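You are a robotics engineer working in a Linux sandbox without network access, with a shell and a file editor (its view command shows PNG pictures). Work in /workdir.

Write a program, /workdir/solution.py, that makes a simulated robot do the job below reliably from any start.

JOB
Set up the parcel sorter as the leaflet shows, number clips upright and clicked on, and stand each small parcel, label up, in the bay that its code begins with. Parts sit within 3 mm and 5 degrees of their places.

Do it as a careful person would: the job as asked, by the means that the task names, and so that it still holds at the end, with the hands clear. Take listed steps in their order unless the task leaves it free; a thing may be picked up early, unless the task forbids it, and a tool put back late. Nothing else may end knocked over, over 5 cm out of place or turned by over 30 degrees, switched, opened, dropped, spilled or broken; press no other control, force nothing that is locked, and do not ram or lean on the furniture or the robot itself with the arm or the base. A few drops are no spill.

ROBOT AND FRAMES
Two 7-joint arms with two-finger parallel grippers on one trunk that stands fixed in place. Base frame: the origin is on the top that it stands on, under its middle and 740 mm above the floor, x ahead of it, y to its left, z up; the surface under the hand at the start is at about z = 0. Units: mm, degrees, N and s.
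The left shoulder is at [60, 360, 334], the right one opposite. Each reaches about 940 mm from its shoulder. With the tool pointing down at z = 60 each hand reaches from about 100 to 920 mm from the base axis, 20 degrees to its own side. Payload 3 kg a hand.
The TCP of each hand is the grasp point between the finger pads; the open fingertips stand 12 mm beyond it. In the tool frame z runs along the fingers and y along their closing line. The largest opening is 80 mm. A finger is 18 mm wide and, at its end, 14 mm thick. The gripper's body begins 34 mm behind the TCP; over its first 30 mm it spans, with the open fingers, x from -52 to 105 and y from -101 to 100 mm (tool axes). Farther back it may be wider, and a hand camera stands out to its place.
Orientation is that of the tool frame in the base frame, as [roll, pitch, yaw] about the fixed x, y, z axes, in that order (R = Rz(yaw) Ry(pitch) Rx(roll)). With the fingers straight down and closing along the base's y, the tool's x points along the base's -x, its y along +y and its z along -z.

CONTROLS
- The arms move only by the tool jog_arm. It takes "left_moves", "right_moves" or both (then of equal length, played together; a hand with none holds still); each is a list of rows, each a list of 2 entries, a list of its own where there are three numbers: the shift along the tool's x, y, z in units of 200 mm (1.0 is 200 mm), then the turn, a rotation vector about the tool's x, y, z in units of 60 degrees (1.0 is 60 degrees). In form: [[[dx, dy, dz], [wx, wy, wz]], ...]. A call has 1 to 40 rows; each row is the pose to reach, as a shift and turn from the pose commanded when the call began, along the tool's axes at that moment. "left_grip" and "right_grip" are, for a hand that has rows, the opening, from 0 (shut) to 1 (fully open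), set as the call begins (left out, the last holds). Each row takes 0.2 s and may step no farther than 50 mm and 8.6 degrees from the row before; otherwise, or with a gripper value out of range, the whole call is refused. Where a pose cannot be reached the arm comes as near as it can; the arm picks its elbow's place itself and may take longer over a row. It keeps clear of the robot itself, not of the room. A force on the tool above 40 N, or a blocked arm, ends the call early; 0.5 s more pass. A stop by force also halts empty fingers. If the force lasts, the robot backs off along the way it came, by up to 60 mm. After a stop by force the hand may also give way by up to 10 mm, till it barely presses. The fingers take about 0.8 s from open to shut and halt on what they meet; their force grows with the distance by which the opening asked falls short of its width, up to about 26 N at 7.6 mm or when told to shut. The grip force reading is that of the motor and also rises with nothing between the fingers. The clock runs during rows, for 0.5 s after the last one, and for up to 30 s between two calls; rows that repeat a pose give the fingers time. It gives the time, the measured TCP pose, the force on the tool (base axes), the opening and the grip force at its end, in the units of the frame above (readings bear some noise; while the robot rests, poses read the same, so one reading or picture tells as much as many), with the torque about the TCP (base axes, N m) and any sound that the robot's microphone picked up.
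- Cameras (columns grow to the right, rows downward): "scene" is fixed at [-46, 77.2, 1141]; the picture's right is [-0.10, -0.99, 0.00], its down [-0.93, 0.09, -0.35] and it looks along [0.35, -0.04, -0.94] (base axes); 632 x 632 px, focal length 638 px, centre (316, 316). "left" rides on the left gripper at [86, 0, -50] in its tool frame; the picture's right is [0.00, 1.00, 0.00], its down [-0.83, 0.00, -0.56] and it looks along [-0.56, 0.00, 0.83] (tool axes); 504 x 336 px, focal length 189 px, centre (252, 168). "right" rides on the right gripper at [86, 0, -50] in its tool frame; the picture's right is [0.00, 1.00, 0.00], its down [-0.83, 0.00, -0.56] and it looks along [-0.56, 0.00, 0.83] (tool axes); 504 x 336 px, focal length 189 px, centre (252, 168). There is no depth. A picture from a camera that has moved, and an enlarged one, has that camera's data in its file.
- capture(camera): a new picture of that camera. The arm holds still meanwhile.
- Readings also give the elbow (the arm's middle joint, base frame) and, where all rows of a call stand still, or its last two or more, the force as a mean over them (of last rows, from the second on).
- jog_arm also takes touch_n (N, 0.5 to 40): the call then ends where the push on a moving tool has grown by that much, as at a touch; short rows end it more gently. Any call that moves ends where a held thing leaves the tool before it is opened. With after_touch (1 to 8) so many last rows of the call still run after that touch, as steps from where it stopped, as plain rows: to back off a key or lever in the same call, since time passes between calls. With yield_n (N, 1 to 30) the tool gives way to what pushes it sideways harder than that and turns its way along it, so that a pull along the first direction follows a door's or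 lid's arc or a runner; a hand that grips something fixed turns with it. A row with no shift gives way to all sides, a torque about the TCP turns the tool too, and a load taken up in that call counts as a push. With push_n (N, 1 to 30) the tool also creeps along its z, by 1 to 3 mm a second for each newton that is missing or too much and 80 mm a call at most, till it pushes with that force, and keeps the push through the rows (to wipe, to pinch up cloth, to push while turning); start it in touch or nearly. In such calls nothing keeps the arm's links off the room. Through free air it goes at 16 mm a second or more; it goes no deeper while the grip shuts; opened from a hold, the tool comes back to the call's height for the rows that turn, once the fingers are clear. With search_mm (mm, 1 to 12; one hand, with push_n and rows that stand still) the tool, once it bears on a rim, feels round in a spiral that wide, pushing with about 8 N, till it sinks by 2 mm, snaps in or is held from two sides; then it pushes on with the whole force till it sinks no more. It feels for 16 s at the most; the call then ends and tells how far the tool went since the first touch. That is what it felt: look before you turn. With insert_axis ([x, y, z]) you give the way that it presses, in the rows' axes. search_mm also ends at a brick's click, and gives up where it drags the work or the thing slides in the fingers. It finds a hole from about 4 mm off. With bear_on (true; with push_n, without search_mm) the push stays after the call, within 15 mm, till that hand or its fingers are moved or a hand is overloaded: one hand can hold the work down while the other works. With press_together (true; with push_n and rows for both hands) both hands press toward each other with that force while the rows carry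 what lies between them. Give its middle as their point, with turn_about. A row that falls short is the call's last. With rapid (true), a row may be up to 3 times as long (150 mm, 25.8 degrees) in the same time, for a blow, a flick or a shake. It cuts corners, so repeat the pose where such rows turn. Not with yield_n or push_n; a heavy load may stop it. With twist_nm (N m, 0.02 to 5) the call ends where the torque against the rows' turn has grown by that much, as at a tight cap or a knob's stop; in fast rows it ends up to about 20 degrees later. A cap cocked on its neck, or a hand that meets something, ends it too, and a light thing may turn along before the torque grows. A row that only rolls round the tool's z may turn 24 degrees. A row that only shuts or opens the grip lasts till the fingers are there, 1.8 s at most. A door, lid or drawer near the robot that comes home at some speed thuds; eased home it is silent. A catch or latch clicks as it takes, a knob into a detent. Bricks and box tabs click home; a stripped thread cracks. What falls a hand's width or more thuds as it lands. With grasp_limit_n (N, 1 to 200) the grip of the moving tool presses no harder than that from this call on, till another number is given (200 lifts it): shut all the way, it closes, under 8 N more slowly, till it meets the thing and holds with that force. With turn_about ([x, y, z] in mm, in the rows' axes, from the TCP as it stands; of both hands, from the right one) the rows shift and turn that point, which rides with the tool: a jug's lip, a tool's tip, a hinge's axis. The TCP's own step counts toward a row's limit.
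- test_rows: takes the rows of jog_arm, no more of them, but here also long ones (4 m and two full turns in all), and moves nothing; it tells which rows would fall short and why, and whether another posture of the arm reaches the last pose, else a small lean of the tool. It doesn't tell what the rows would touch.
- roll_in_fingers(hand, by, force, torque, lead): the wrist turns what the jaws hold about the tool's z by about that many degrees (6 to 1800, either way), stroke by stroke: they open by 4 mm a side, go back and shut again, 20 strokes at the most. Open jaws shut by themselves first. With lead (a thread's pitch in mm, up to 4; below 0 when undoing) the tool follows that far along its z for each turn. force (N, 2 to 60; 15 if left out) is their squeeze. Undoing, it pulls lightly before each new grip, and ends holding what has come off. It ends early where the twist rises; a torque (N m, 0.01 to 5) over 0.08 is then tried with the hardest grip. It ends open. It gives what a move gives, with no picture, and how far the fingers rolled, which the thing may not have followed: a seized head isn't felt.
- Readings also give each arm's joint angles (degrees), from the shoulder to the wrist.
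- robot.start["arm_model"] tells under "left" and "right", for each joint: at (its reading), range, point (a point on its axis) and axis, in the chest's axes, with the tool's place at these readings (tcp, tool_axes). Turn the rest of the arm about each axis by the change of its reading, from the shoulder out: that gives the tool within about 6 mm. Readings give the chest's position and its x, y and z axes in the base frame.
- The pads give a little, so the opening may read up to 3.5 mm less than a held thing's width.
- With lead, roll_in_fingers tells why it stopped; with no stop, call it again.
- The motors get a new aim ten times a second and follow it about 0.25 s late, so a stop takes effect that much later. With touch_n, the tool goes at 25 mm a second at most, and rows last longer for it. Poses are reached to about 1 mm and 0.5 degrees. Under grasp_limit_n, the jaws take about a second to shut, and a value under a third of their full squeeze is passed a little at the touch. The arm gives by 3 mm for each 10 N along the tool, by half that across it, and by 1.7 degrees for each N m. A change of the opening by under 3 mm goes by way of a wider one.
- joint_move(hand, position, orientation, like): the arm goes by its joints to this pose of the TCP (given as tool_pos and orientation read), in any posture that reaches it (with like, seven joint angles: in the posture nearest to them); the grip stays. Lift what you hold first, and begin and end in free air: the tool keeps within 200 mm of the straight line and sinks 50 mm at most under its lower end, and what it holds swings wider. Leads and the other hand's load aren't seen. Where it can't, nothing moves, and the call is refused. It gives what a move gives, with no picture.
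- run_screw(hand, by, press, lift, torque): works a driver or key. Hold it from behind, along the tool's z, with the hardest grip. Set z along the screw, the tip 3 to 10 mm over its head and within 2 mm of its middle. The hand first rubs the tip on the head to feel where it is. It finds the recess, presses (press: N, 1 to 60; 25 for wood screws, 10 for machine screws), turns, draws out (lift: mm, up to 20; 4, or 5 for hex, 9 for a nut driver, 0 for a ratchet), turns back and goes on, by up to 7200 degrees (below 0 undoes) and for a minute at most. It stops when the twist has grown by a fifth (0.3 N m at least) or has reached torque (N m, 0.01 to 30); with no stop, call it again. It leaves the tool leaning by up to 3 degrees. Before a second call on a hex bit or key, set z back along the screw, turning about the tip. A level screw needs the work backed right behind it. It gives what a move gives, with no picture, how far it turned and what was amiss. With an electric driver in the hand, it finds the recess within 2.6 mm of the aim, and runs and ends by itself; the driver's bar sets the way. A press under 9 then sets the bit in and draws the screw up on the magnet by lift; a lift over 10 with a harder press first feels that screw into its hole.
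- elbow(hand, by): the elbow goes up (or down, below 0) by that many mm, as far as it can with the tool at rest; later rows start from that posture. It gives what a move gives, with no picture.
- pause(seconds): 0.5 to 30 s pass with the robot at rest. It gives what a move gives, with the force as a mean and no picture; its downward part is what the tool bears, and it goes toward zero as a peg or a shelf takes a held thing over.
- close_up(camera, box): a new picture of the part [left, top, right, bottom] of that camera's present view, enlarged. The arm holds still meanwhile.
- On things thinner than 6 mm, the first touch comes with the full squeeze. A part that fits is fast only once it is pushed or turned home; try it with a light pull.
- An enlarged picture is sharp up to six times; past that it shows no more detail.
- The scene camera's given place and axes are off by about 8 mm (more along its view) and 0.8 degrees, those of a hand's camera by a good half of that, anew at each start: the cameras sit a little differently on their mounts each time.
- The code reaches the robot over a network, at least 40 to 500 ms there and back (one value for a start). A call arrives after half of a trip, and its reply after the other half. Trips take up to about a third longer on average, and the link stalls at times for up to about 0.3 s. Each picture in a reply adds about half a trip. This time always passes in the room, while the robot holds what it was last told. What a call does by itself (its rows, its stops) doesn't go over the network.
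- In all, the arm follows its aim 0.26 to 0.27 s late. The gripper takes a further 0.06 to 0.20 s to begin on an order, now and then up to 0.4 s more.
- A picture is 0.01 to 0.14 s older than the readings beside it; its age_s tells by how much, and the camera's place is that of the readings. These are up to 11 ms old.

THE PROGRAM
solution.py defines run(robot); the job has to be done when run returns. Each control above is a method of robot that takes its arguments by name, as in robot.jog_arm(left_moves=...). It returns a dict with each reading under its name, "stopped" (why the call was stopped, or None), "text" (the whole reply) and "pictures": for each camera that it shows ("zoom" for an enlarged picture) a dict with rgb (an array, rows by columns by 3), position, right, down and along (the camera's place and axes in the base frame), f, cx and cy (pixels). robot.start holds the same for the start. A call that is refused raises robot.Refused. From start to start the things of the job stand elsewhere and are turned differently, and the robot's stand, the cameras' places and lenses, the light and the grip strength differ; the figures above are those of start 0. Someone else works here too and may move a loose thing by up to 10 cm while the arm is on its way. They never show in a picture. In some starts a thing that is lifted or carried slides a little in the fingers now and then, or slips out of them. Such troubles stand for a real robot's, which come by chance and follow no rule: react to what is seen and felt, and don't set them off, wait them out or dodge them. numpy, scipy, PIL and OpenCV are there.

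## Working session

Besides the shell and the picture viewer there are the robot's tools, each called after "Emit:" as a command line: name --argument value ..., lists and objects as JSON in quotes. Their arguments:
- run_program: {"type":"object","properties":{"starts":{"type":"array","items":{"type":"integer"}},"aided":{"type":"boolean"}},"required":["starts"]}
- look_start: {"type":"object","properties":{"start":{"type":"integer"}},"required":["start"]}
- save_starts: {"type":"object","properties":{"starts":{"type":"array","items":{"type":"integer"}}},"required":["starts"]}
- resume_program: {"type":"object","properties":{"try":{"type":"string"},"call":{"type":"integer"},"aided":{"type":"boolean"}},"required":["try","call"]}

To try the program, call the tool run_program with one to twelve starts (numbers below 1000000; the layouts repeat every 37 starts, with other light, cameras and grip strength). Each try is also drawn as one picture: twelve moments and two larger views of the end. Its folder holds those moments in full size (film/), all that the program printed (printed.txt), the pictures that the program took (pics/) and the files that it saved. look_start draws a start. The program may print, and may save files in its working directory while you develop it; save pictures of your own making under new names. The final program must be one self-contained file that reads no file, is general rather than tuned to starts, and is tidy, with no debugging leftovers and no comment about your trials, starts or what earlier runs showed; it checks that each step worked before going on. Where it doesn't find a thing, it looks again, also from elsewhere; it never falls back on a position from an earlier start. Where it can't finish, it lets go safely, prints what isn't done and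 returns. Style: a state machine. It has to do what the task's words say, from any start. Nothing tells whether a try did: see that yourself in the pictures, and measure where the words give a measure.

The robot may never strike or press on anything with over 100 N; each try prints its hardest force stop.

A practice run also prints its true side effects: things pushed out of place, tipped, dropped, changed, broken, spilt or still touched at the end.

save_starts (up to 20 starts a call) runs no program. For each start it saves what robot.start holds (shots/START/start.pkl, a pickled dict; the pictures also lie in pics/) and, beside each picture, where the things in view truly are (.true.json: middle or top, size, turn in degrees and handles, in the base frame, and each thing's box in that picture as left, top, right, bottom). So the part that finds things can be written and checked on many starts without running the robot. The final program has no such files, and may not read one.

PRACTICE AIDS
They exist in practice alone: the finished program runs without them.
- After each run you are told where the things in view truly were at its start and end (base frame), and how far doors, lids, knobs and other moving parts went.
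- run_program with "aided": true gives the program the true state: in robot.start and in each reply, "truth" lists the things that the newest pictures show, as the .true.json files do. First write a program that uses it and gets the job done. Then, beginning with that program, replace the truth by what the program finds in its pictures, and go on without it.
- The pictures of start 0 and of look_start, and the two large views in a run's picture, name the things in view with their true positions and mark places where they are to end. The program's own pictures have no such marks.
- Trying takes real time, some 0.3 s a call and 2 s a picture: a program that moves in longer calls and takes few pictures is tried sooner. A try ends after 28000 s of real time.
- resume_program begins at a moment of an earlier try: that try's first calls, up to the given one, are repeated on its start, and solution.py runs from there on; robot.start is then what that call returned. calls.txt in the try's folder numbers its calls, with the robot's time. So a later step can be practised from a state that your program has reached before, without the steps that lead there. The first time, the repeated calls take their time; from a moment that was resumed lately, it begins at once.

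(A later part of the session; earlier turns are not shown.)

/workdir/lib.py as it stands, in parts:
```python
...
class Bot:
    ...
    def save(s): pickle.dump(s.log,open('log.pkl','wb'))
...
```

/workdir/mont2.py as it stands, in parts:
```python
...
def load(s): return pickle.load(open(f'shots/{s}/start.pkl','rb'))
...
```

View /workdir/v/a.png

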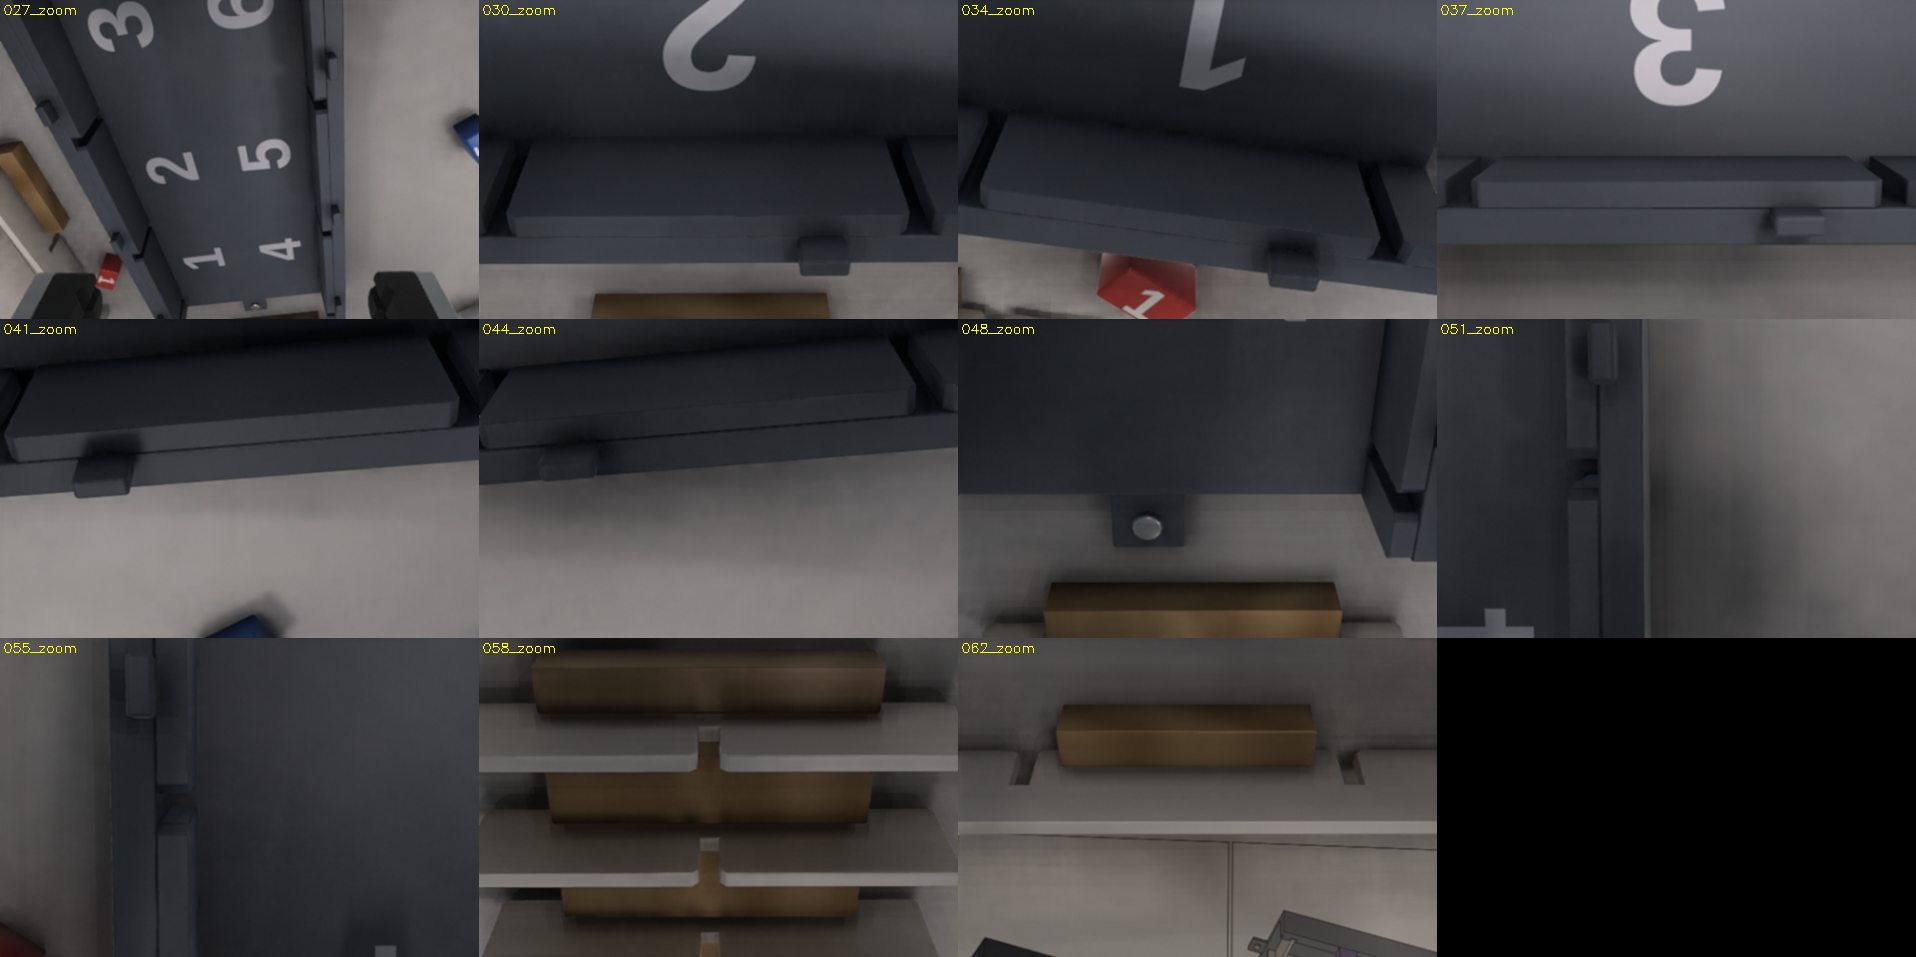

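View /workdir/v/b.png

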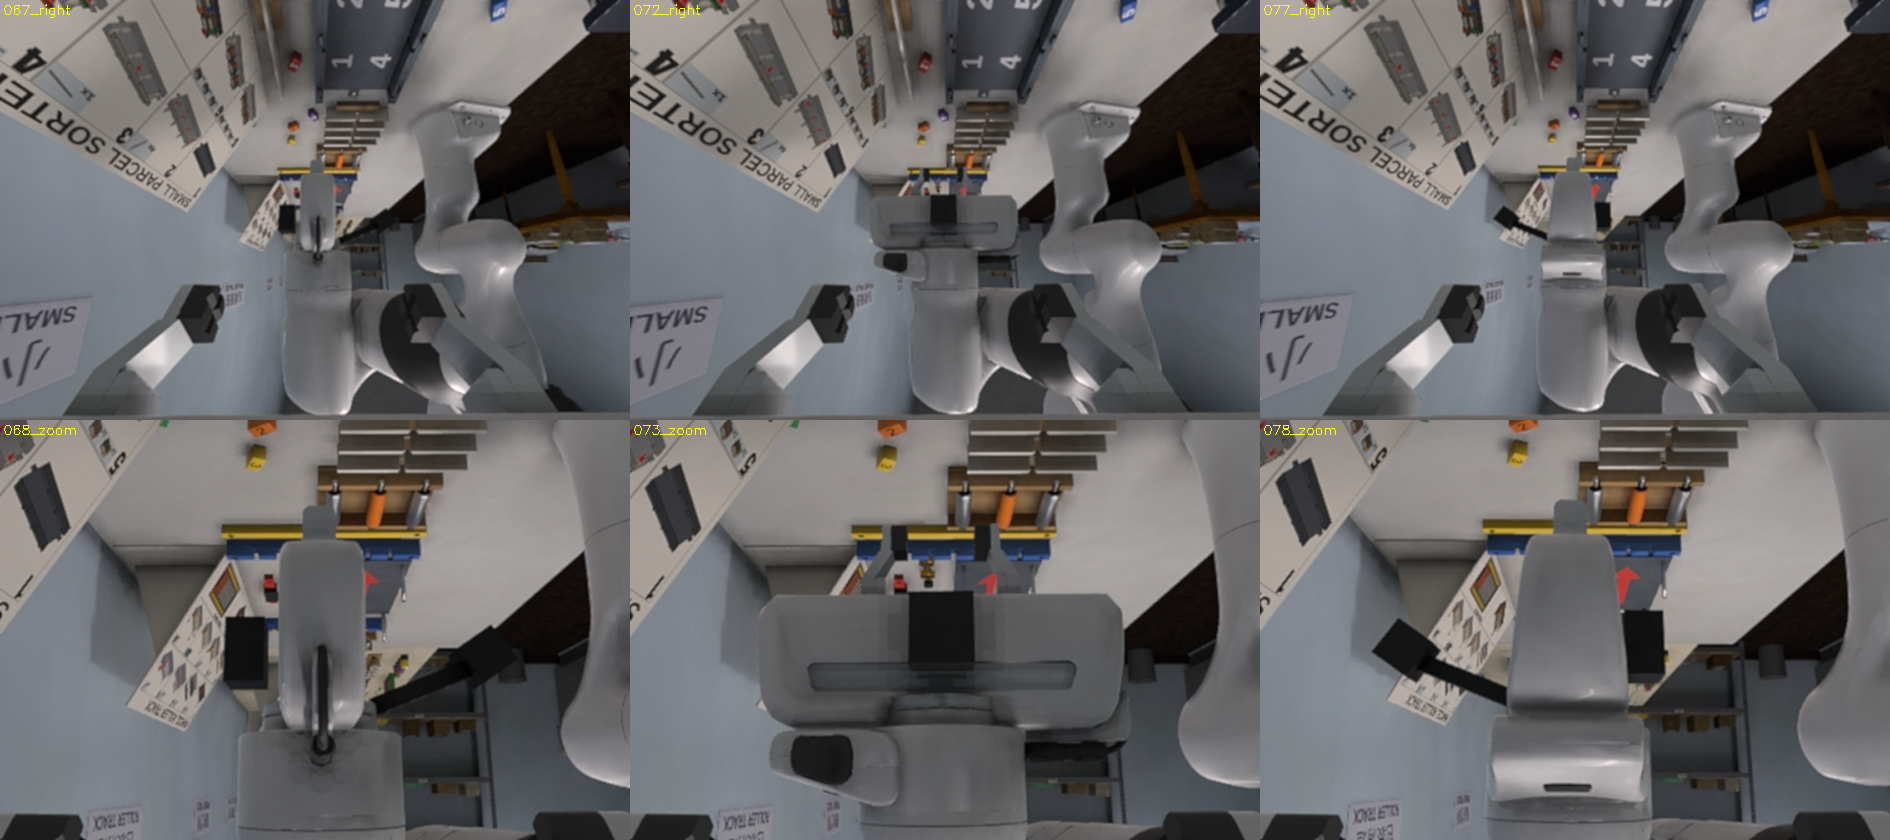

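```bash
cd /workdir; cat > cal.py <<'E'
from lib import *
from scipy.optimize import least_squares
from scipy import ndimage as ndi
class Cam:
    def __init__(s,p,mount=None):
        s.rgb=p['rgb']; s.f,s.cx,s.cy=p['f'],p['cx'],p['cy']
        s.R=Rot.from_matrix(np.array([p['right'],p['down'],p['along']]).T).as_matrix(); s.p=np.array(p['position'],float)
        if mount is not None:
            s.p=s.p+s.R@mount[:3]; s.R=s.R@Rot.from_rotvec(mount[3:6],degrees=True).as_matrix()
            if len(mount)>6: s.f*=1+mount[6]
    def proj(s,X):
        c=(np.asarray(X)-s.p)@s.R
        return c[...,:2]/np.maximum(c[...,2:],1e-3)*s.f+[s.cx-.5,s.cy-.5]
    def ray(s,uv):
        uv=np.asarray(uv,float); return np.concatenate([(uv-[s.cx-.5,s.cy-.5])/s.f,np.ones(uv.shape[:-1]+(1,))],-1)@s.R.T
    def hit(s,uv,z):
        d=s.ray(uv); return s.p+d*((z-s.p[2])/d[...,2:])
    def plane(s,o,u,v,nu,nv):
        X=np.asarray(o)+np.arange(nv)[:,None,None]*np.asarray(v)+np.arange(nu)[None,:,None]*np.asarray(u)
        uv=s.proj(X).astype(np.float32)
        h,w=s.rgb.shape[:2]
        return cv2.remap(s.rgb,uv[...,0],uv[...,1],cv2.INTER_CUBIC),(uv[...,0]>0)&(uv[...,0]<w-1)&(uv[...,1]>0)&(uv[...,1]<h-1),X
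def digits(cam,T,z):
    out={}
    for k in range(6):
        c=T+[34*(1 if k<3 else -1),104*(1-k%3),z]
        im,ok,X=cam.plane(c+[28,24,0],[0,-.25,0],[-.25,0,0],192,224)
        if not ok.all(): continue
        g=im.astype(float).mean(2)
        bg=cv2.morphologyEx(g,cv2.MORPH_OPEN,np.ones((45,45))); d=g-bg
        fg=cv2.dilate(d,np.ones((25,25))); 
        m=(d>0.5*fg)&(d>0.25*d.max())
        lab,n=ndi.label(m); sz=ndi.sum(m,lab,range(1,n+1)); m=lab==1+np.argmax(sz)
        if m[0].any() or m[-1].any() or m[:,0].any() or m[:,-1].any(): continue
        out[k]=(cam.proj(X[m].mean(0)),m.sum()/16,m)
    return out
if __name__=='__main__':
    L=pickle.load(open('runs/005_start4/log.pkl','rb'))
    T=np.array([296,55,0.])
    mount=np.zeros(7);z=4
    for it in range(2):
        obs=[]
        for i,p in enumerate(L):
            if p['tag']=='grip': continue
            D=digits(Cam(p,mount),T,z)
            for k,(uv,a,m) in D.items(): obs.append((i,k,uv,a))
        area={k:np.median([o[3] for o in obs if o[1]==k]) for k in range(6)}
        obs=[o for o in obs if abs(o[3]/area[o[1]]-1)<.07]
        def res(x):
            cams={i:Cam(L[i],x[:7]) for i in set(o[0] for o in obs)}
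            return np.concatenate([cams[i].hit(uv,x[7])[:2]-x[8+2*k:10+2*k] for i,k,uv,a in obs])
        x0=np.r_[mount,z,np.ravel([T[:2]+[34*(1 if k<3 else -1),104*(1-k%3)] for k in range(6)])]
        s=least_squares(res,x0,loss='soft_l1',f_scale=.3)
        mount=s.x[:7];z=s.x[7]
        print(len(obs),s.x[:6],s.x[6],z,'\n',s.x[8:].reshape(6,2)-T[:2],area,np.std(s.fun))
    r=s.fun.reshape(-1,2)
    for i in sorted(set(o[0] for o in obs)): print(i,L[i]['tag'],round(L[i]['f']),L[i]['age_s'],' '.join('%d:%s'%(o[1]+1,r[j]) for j,o in enumerate(obs) if o[0]==i))
    np.save('mount4.npy',mount)
    for p in L[:8]:
        tp,tR=p['tool']; c=Cam(p); print(tR.T@(c.p-tp),Rot.from_matrix(CAM_R.T@tR.T@c.R).as_rotvec(degrees=True))
E
python3 cal.py
```

```text
numpy/_core/fromnumeric.py:3860: RuntimeWarning: Mean of empty slice.
  return _methods._mean(a, axis=axis, dtype=dtype,
numpy/_core/_methods.py:144: RuntimeWarning: invalid value encountered in scalar divide
  ret = ret.dtype.type(ret / rcount)
Traceback (most recent call last):
  File "/workdir/cal.py", line 53, in <module>
    s=least_squares(res,x0,loss='soft_l1',f_scale=.3)
  File "/workdir/cal.py", line 51, in res
    return np.concatenate([cams[i].hit(uv,x[7])[:2]-x[8+2*k:10+2*k] for i,k,uv,a in obs])
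           ~~~~~~~~~~~~~~^^^^^^^^^^^^^^^^^^^^^^^^^^^^^^^^^^^^^^^^^^^^^^^^^^^^^^^^^^^^^^^^
ValueError: need at least one array to concatenate
```

```bash
cd /workdir; cat > t.py <<'E'
from cal import *
L=pickle.load(open('runs/005_start4/log.pkl','rb'))
ims=[]
for i in (0,1,3,5,7,9):
    im,ok,X=Cam(L[i]).plane([296+100,55+200,4],[0,-.5,0],[-.5,0,0],800,400); ims.append(im)
cv2.imwrite('v/a.png',np.vstack([np.hstack(ims[k:k+2]) for k in (0,2,4)])[...,::-1])
E
python3 t.py
```

```text
(no output)
```

View /workdir/v/a.png

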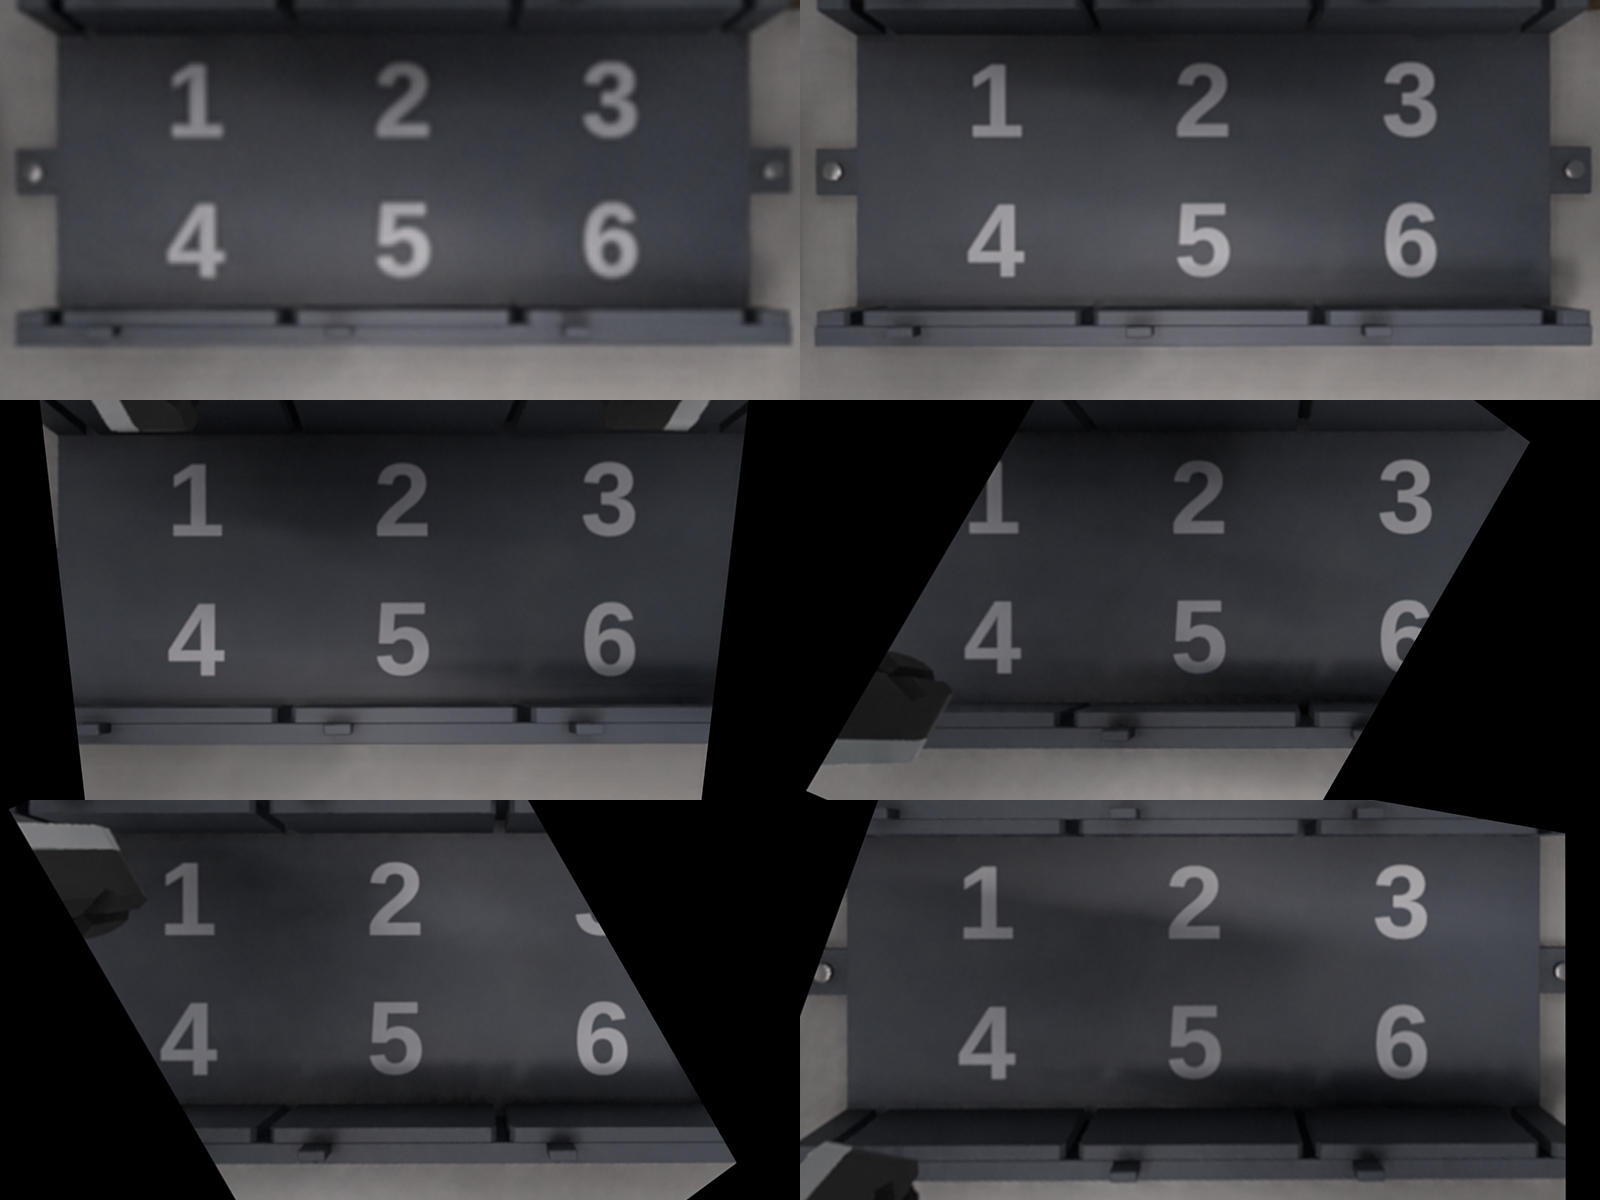

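```bash
cd /workdir; sed -i 's/T=np.array(\[296,55,0.\])/T=np.array([310,55,0.])/; s/34\*(1 if/35*(1 if/g' cal.py; python3 cal.py
```

```text
100 [ 1.18 -0.64 -5.68 -0.04  0.17  0.07] 0.002607054183366499 5.71668603900216 
 [[  34.    105.61]
 [  35.14    0.63]
 [  35.89 -105.3 ]
 [ -35.38  104.23]
 [ -33.97    0.9 ]
 [ -34.72 -103.46]] {0: np.float64(422.5625), 1: np.float64(514.375), 2: np.float64(531.8125), 3: np.float64(502.9375), 4: np.float64(548.5), 5: np.float64(582.125)} 0.13022695503121098
102 [ 1.16 -0.65 -5.85 -0.04  0.17  0.08] 0.0030455164475717334 5.755274473104339 
 [[  34.04  105.61]
 [  35.16    0.61]
 [  35.88 -105.31]
 [ -35.37  104.23]
 [ -33.98    0.9 ]
 [ -34.73 -103.47]] {0: np.float64(431.125), 1: np.float64(528.625), 2: np.float64(541.0625), 3: np.float64(515.375), 4: np.float64(565.4375), 5: np.float64(591.5625)} 0.1343944184442117
0 0 189 0.046 1:[-0.3 -0. ] 2:[0.02 0.01] 3:[-0.1   0.08] 4:[-0.19 -0.04] 5:[-0.16 -0.03] 6:[-0.16 -0.01]
1 0 378 0.041 1:[-0.18 -0.08] 2:[-0.17  0.07] 3:[-0.1   0.12] 4:[ 0.01 -0.16] 5:[-0.16  0.06] 6:[-0.24  0.1 ]
2 1 189 0.039 1:[-0.2   0.02] 2:[0.02 0.08] 3:[-0.14  0.1 ] 4:[-0.02 -0.04] 5:[-0.11  0.03] 6:[-0.    0.14]
3 1 378 0.044 1:[ 0.11 -0.13] 2:[ 0.03 -0.03] 3:[0.04 0.03] 4:[ 0.11 -0.22] 5:[-0.2  -0.01] 6:[-0.04  0.05]
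4 2 189 0.039 1:[-0.21  0.09] 2:[-0.2  0. ] 3:[-0.05  0.02] 4:[-0.06  0.13] 5:[0.33 0.11] 6:[0.06 0.08]
5 2 378 0.025 2:[-0.02  0.14] 3:[0.04 0.04] 4:[ 0.09 -0.01] 5:[0.02 0.09]
6 3 189 0.023 1:[-0.23  0.06] 2:[0.03 0.05] 3:[-0.07  0.03] 4:[-0.15  0.12] 5:[0.01 0.02] 6:[-0.    0.06]
7 3 378 0.038 1:[-0.03  0.08] 2:[-0.    0.07] 5:[0.02 0.01]
8 4 189 0.024 1:[-0.16  0.07] 2:[ 0.19 -0.02] 3:[-0.05 -0.05] 4:[-0.22  0.1 ] 5:[ 0.25 -0.05] 6:[ 0.36 -0.03]
9 4 378 0.019 1:[-0.1   0.04] 2:[0.   0.02] 3:[ 0.08 -0.02] 4:[-0.01 -0.04] 5:[ 0.06 -0.01] 6:[0.07 0.05]
10 5 189 0.049 1:[ 0.05 -0.15] 2:[ 0.04 -0.06] 3:[0.02 0.  ] 4:[ 0.06 -0.11] 5:[ 0.09 -0.06] 6:[ 0.03 -0.02]
11 5 378 0.034 1:[ 0.18 -0.19] 2:[-0.03 -0.11] 5:[-0.07 -0.11] 6:[-0.06 -0.06]
12 6 189 0.042 1:[0.05 0.4 ] 2:[ 0.06 -0.08] 3:[ 0.17 -0.31] 4:[-0.35  0.35] 5:[-0.07 -0.07] 6:[-0.13 -0.35]
13 6 378 0.037 1:[0.2  0.13] 2:[ 0.07 -0.04] 4:[0.01 0.04] 5:[-0.1  -0.06]
14 7 189 0.049 1:[ 0.05 -0.19] 2:[-0.19 -0.04] 3:[ 0.   -0.11]
16 8 189 0.041 1:[ 0.11 -0.11] 2:[ 0.03 -0.08]
18 9 189 0.031 1:[-0.    0.04] 2:[0.16 0.1 ] 3:[ 0.16 -0.01] 4:[0.22 0.12] 5:[0.14 0.1 ] 6:[0.03 0.04]
20 10 189 0.02 4:[ 0.08 -0.02] 5:[ 0.33 -0.22] 6:[ 0.14 -0.18]
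22 11 189 0.022 4:[0.25 0.08] 5:[0.19 0.36]
24 12 189 0.043 1:[0.21 0.04] 4:[ 0.13 -0.04]
26 13 189 0.034 1:[ 0.08 -0.09] 2:[-0.23 -0.05] 4:[-0.05 -0.23] 5:[-0.17 -0.14]
28 14 189 0.029 1:[-0.03  0.11] 2:[-0.08  0.08] 5:[-0.22  0.05]
32 17 189 0.041 1:[ 0.49 -0.04] 2:[ 0.21 -0.11]
[ 85.52   0.1  -49.82] [0.06 0.08 0.04]
[ 85.47   0.1  -49.73] [0.06 0.08 0.03]
[ 85.77   0.33 -49.6 ] [-0.    0.12  0.12]
[ 85.72   0.23 -49.73] [-0.01  0.12  0.13]
[ 85.62   0.15 -49.67] [-0.11  0.09  0.15]
[ 85.66   0.15 -49.76] [-0.12  0.09  0.16]
[ 85.45  -0.34 -49.63] [-0.19  0.02  0.04]
[ 85.45  -0.34 -49.63] [-0.19  0.02  0.05]
```

```bash
cd /workdir; sed -i 's/cams={i:Cam(L\[i\],x\[:7\])/cams={i:Cam(L[i],x[:6])/' cal.py; python3 cal.py | head -16|tail -8; cat > grid.py <<'E'
from cal import *
def gridded(cam,o,U,V,w,h,res=0.1,lab=(0,0),sg=(1,1),step=5,stretch=True):
    im,ok,X=cam.plane(np.array(o,float),np.array(U)*res,np.array(V)*res,int(w/res),int(h/res))
    im=im.astype(float)
    if stretch:
        lo,hi=np.percentile(im[ok],[1,stretch if stretch is not True else 99]); im=(im-lo)/(hi-lo)*255
    im=np.ascontiguousarray(np.clip(im,0,255).astype(np.uint8))
    for a in np.arange(0,w,step):
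        for bb in np.arange(0,h,step): cv2.circle(im,(int(round(a/res)),int(round(bb/res))),1,(255,0,0),-1)
    for a in np.arange(0,w,2*step): cv2.putText(im,'%g'%(lab[0]+sg[0]*a),(int(a/res),10),0,.4,(255,255,0))
    for a in np.arange(step,h,step): cv2.putText(im,'%g'%(lab[1]+sg[1]*a),(0,int(a/res)+4),0,.4,(255,255,0))
    return im
E
cat > t.py <<'E'
from grid import *
L=pickle.load(open('runs/005_start4/log.pkl','rb')); m=np.load('mount4.npy')[:6]
ims=[]
# far wall inner face plane x=+67 ; top plane z=40
for i in (15,19):
    y0=60 if i==15 else -45
    ims.append(gridded(Cam(L[i],m),[310+67.5,55+y0,55],[0,-1,0],[0,0,-1],120,55,res=.125,lab=(y0,55),sg=(-1,-1),stretch=80))
    ims.append(gridded(Cam(L[i],m),[310+100,55+y0,40],[0,-1,0],[-1,0,0],120,55,res=.125,lab=(y0,100),sg=(-1,-1),stretch=70))
for i,x in ((27,-50),(29,100)):
    ims.append(gridded(Cam(L[i],m),[310+x,55+110,40],[0,-1,0],[-1,0,0],120,55,res=.125,lab=(110,x),sg=(-1,-1),stretch=70))
cv2.imwrite('v/a.png',np.vstack([np.hstack(ims[k:k+2]) for k in (0,2,4)])[...,::-1])
E
python3 t.py
```

```text
100 [ 1.17 -0.52 -5.21 -0.01  0.17  0.07] 18.699323859310198 5.737137906768495 
 [[  34.03  105.67]
 [  35.17    0.64]
 [  35.93 -105.36]
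 [ -35.4   104.29]
 [ -33.99    0.91]
 [ -34.73 -103.53]] {0: np.float64(422.5625), 1: np.float64(514.375), 2: np.float64(531.8125), 3: np.float64(502.9375), 4: np.float64(548.5), 5: np.float64(582.125)} 0.13225333846325565
numpy/_core/fromnumeric.py:3860: RuntimeWarning: Mean of empty slice.
  return _methods._mean(a, axis=axis, dtype=dtype,
numpy/_core/_methods.py:144: RuntimeWarning: invalid value encountered in scalar divide
  ret = ret.dtype.type(ret / rcount)
Traceback (most recent call last):
  File "/workdir/cal.py", line 53, in <module>
    s=least_squares(res,x0,loss='soft_l1',f_scale=.3)
  File "/workdir/cal.py", line 51, in res
    return np.concatenate([cams[i].hit(uv,x[7])[:2]-x[8+2*k:10+2*k] for i,k,uv,a in obs])
           ~~~~~~~~~~~~~~^^^^^^^^^^^^^^^^^^^^^^^^^^^^^^^^^^^^^^^^^^^^^^^^^^^^^^^^^^^^^^^^
ValueError: need at least one array to concatenate
```

View /workdir/v/a.png

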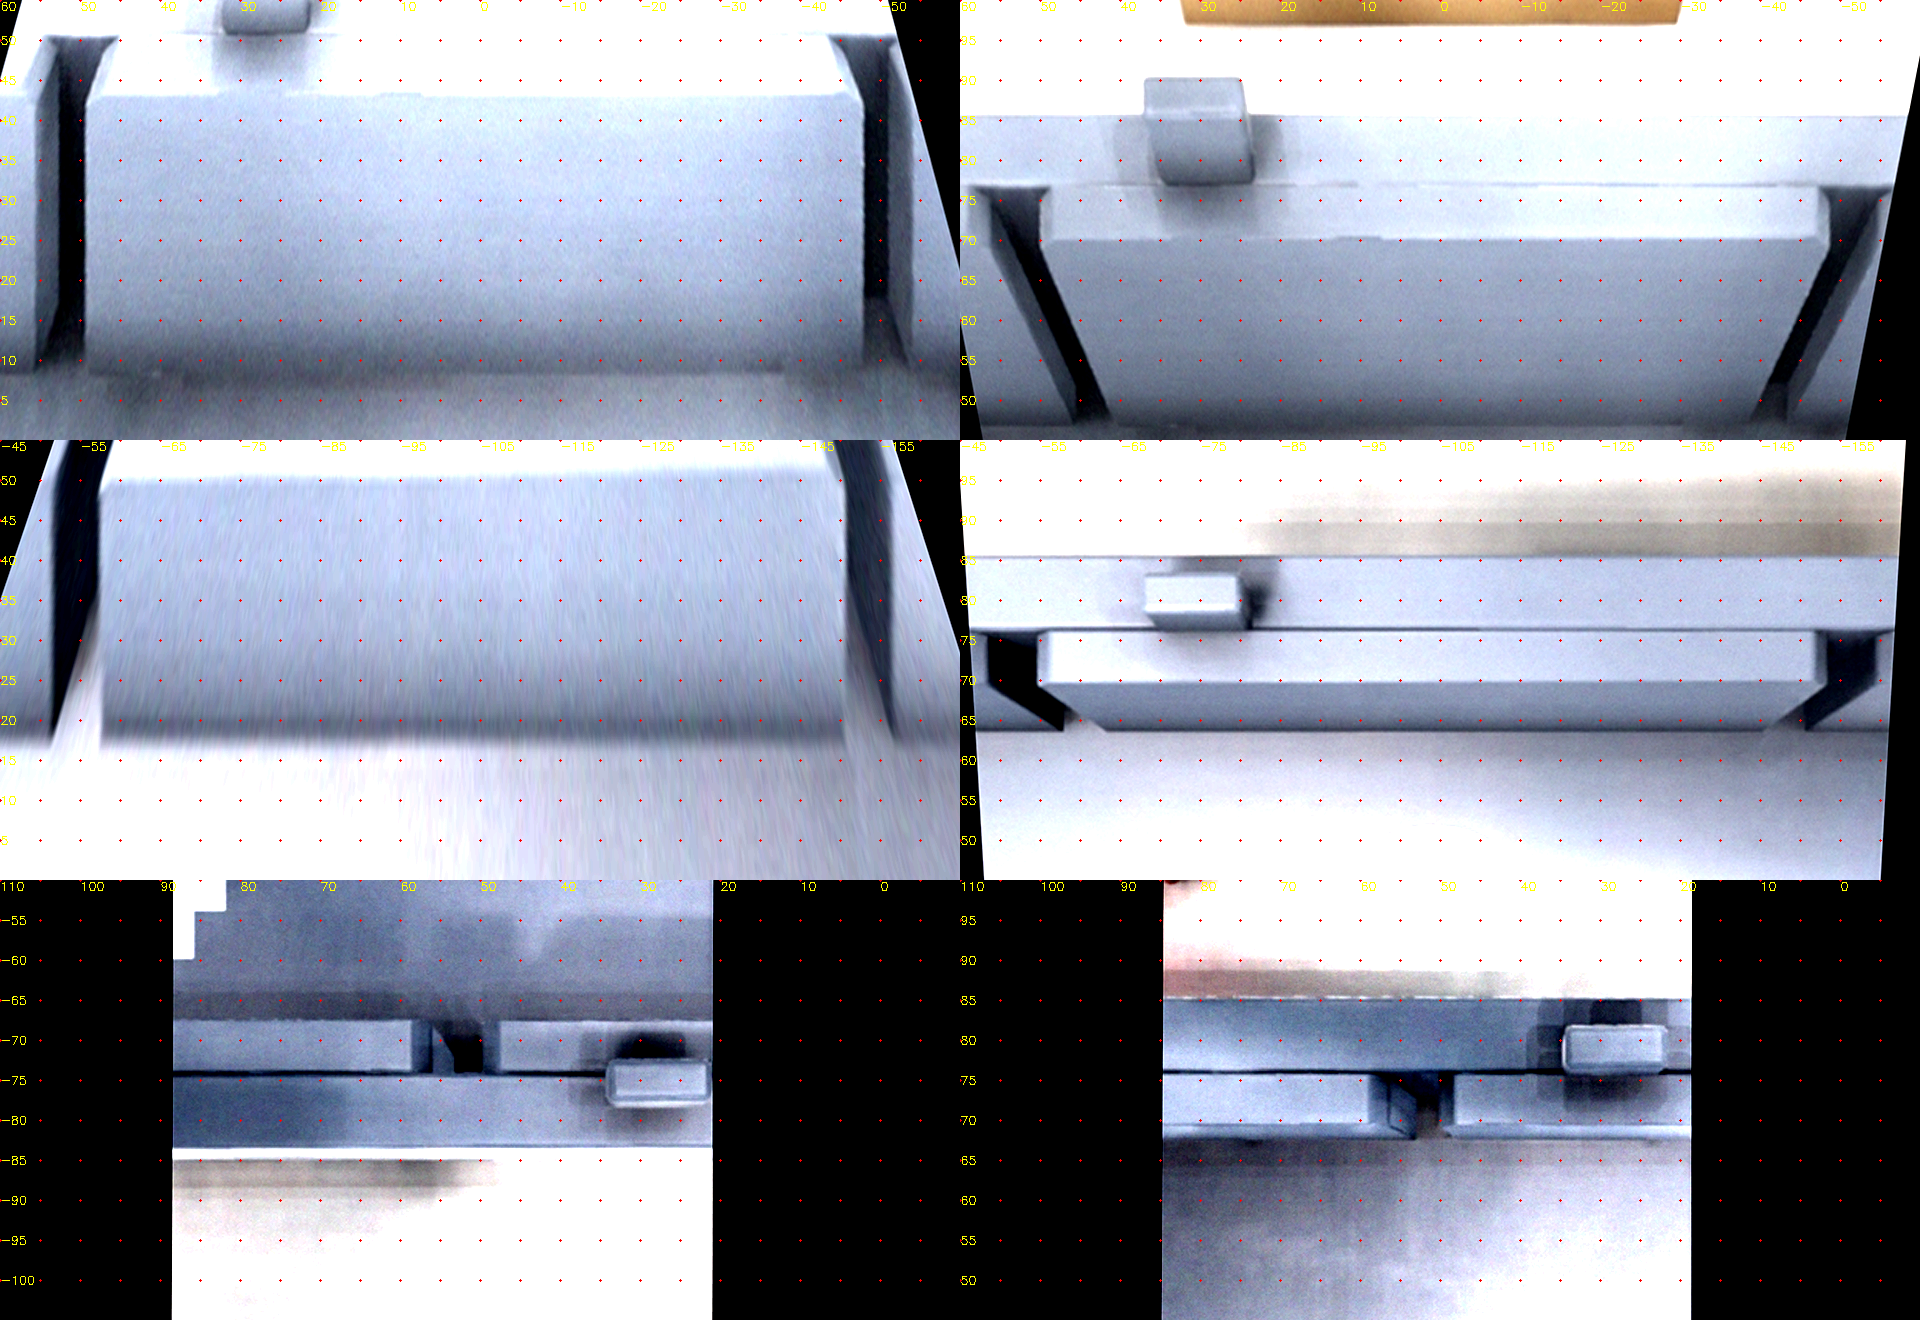

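```bash
cd /workdir; sed -i 's/mount=s.x\[:7\];z=s.x\[7\]/mount=s.x[:7]*[1,1,1,1,1,1,0];z=s.x[7]/' cal.py; python3 cal.py | head -16|tail -8; cat > t.py <<'E'
from grid import *
L=pickle.load(open('runs/005_start4/log.pkl','rb')); m=np.load('mount4.npy')[:6]
ims=[]
def top(i,x,y,z): return gridded(Cam(L[i],m),[310+x,55+y,z],[0,-1,0],[-1,0,0],60,40,res=1/10.5,lab=(y,x),sg=(-1,-1),stretch=70)
for i,x,y in ((15,100,70),(29,100,70),(19,100,-40),(21,-60,70),(27,-60,70),(23,-60,175)):
    ims.append([top(i,x,y,z) for z in(41.5,49)])
ims=[ims[k][j] for a in(0,3) for j in(0,1) for k in range(a,a+3)]
cv2.imwrite('v/a.png',np.vstack([np.hstack(ims[k:k+3]) for k in (0,3,6,9)])[...,::-1])
E
python3 t.py
```

```text
 [[  34.08  105.68]
 [  35.18    0.63]
 [  35.92 -105.38]
 [ -35.4   104.29]
 [ -34.      0.9 ]
 [ -34.74 -103.54]] {0: np.float64(431.28125), 1: np.float64(529.1875), 2: np.float64(541.9375), 3: np.float64(516.8125), 4: np.float64(565.625), 5: np.float64(593.9375)} 0.13890402940445584
0 0 189 0.046 1:[-0.32  0.06] 2:[0.06 0.  ] 3:[-0.11  0.03] 4:[-0.22  0.03] 5:[-0.2  -0.03] 6:[-0.23 -0.06]
1 0 378 0.041 1:[-0.21  0.06] 2:[-0.19  0.06] 3:[-0.12  0.06] 4:[-0.07 -0.07] 5:[-0.23  0.06] 6:[-0.27  0.04]
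```

View /workdir/v/a.png

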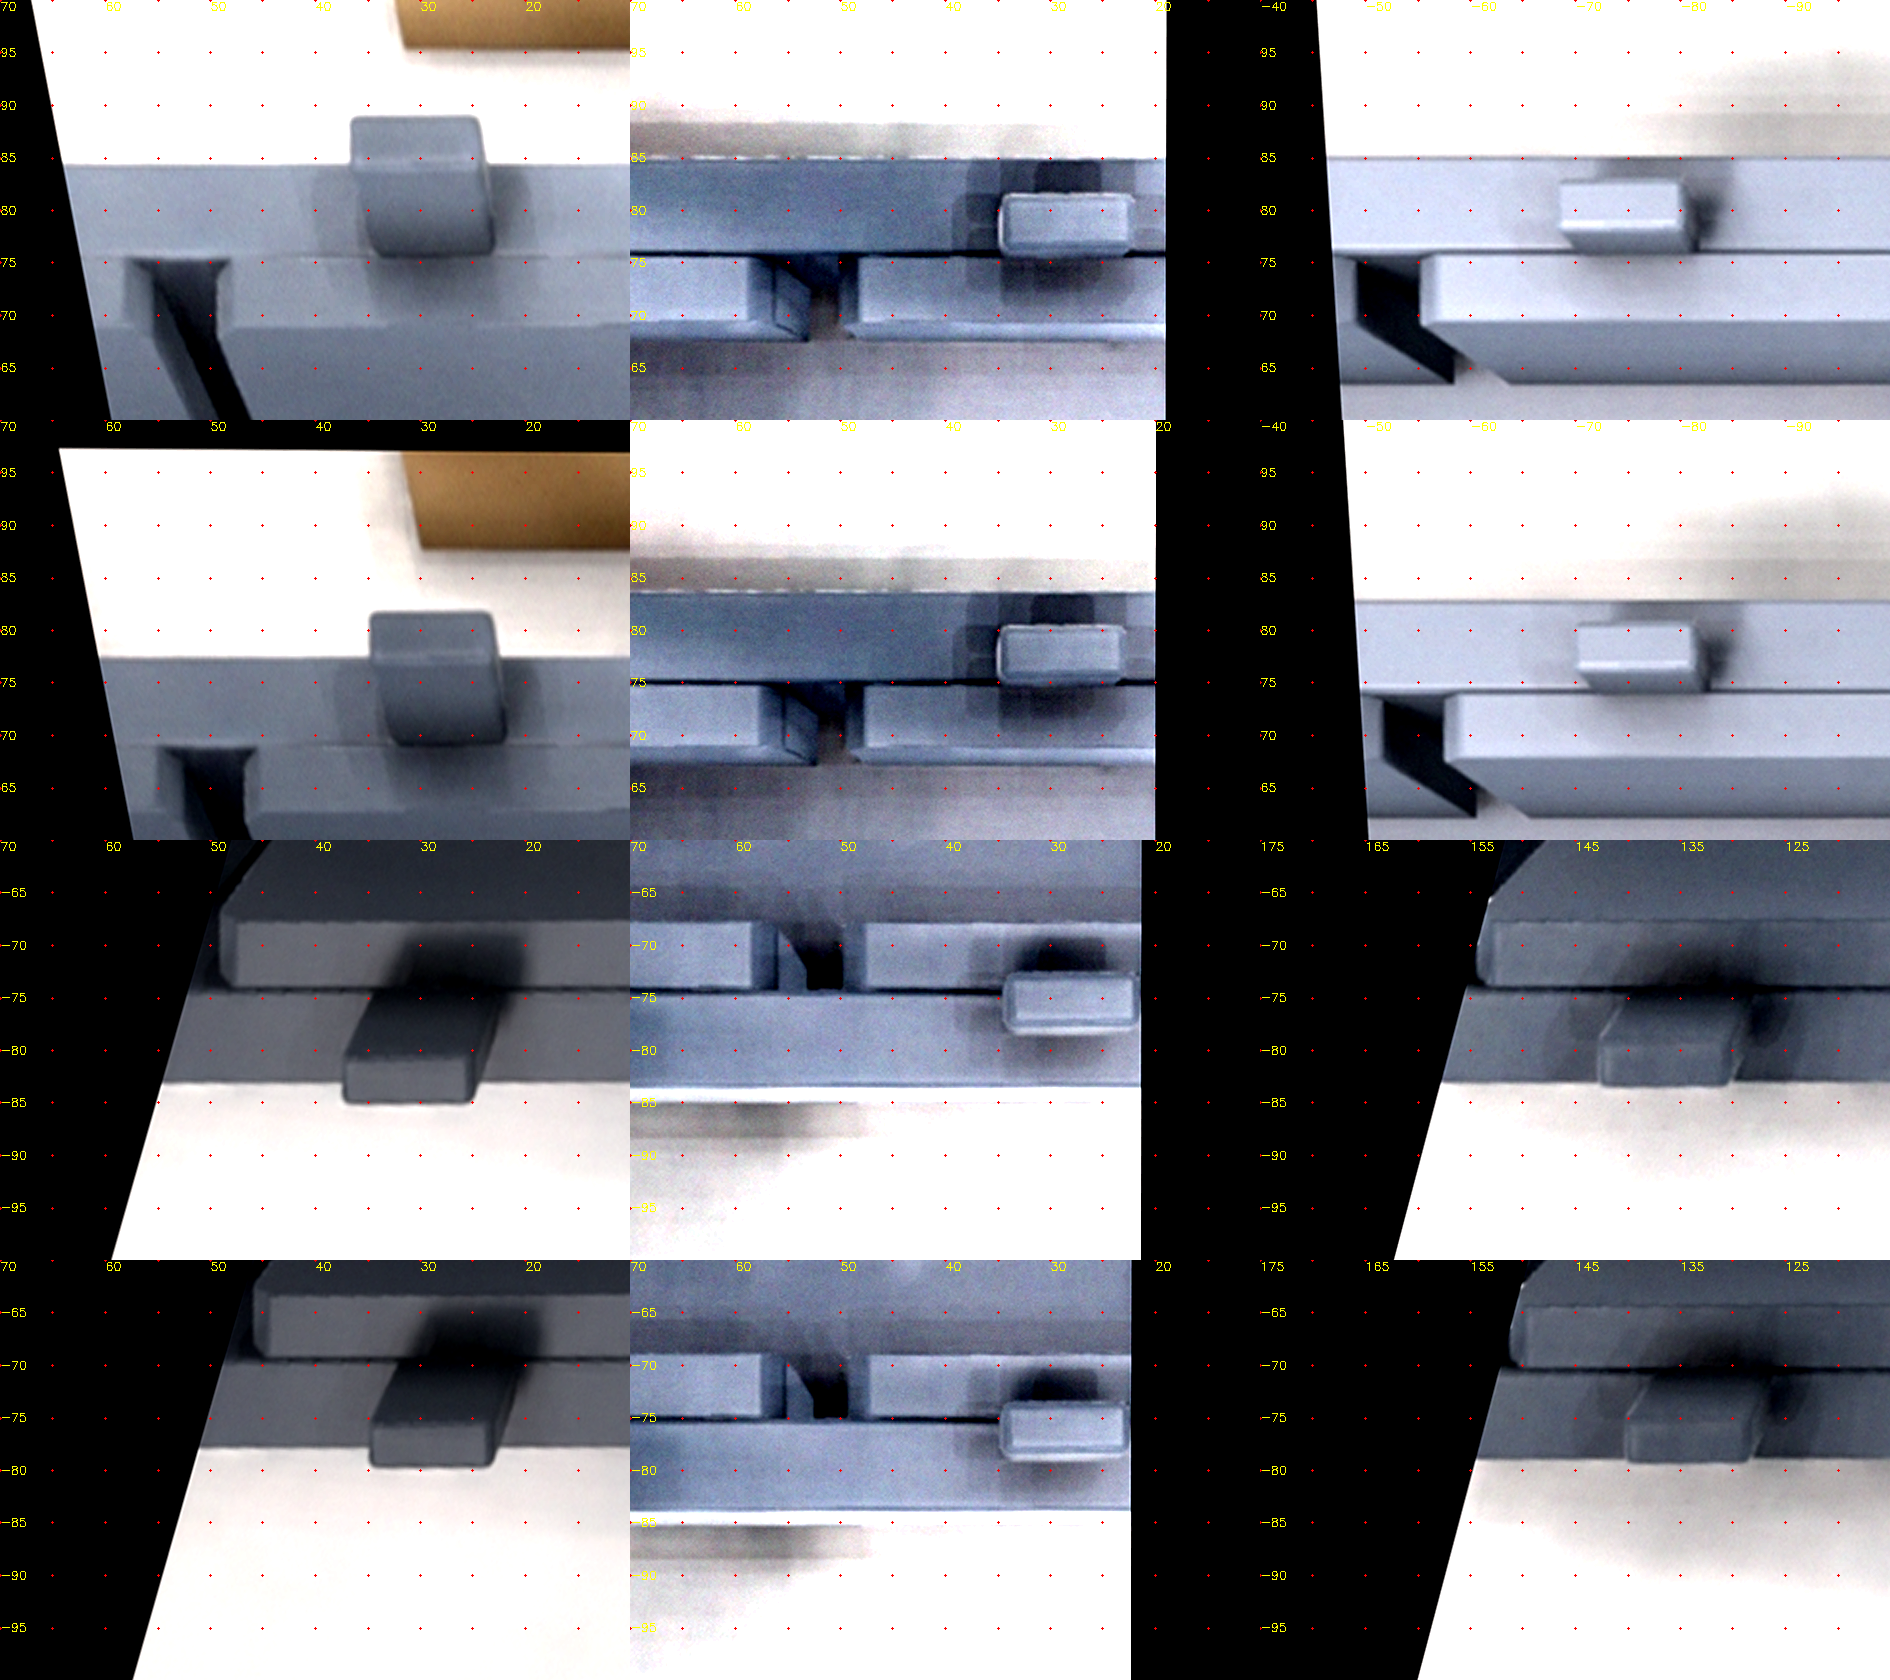

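```bash
cd /workdir; cat > t.py <<'E'
from grid import *
L=pickle.load(open('runs/005_start4/log.pkl','rb')); m=np.load('mount4.npy')[:6]
ims=[]
ims.append(gridded(Cam(L[31],m),[296-60,340,40],[1,0,0],[0,-1,0],120,60,res=1/8,lab=(-60,340),sg=(1,-1)))
ims.append(gridded(Cam(L[31],m),[296-60,285.5,50],[1,0,0],[0,0,-1],120,60,res=1/8,lab=(-60,50),sg=(1,-1)))
ims.append(gridded(Cam(L[33],m),[500,55+60,40],[0,-1,0],[-1,0,0],120,60,res=1/8,lab=(60,500),sg=(-1,-1)))
ims.append(gridded(Cam(L[33],m),[463.5,55+60,50],[0,-1,0],[0,0,-1],120,60,res=1/8,lab=(60,50),sg=(-1,-1)))
ims.append(gridded(Cam(L[30],m),[296-120,380,40],[1,0,0],[0,-1,0],240,120,res=1/4,lab=(-120,380),sg=(1,-1),step=10))
ims.append(gridded(Cam(L[30],m),[296-120,320,15],[1,0,0],[0,-1,0],240,120,res=1/4,lab=(-120,320),sg=(1,-1),step=10))
cv2.imwrite('v/a.png',np.vstack([np.hstack(ims[k:k+2]) for k in (0,2,4)])[...,::-1])
E
python3 t.py
```

```text
(no output)
```

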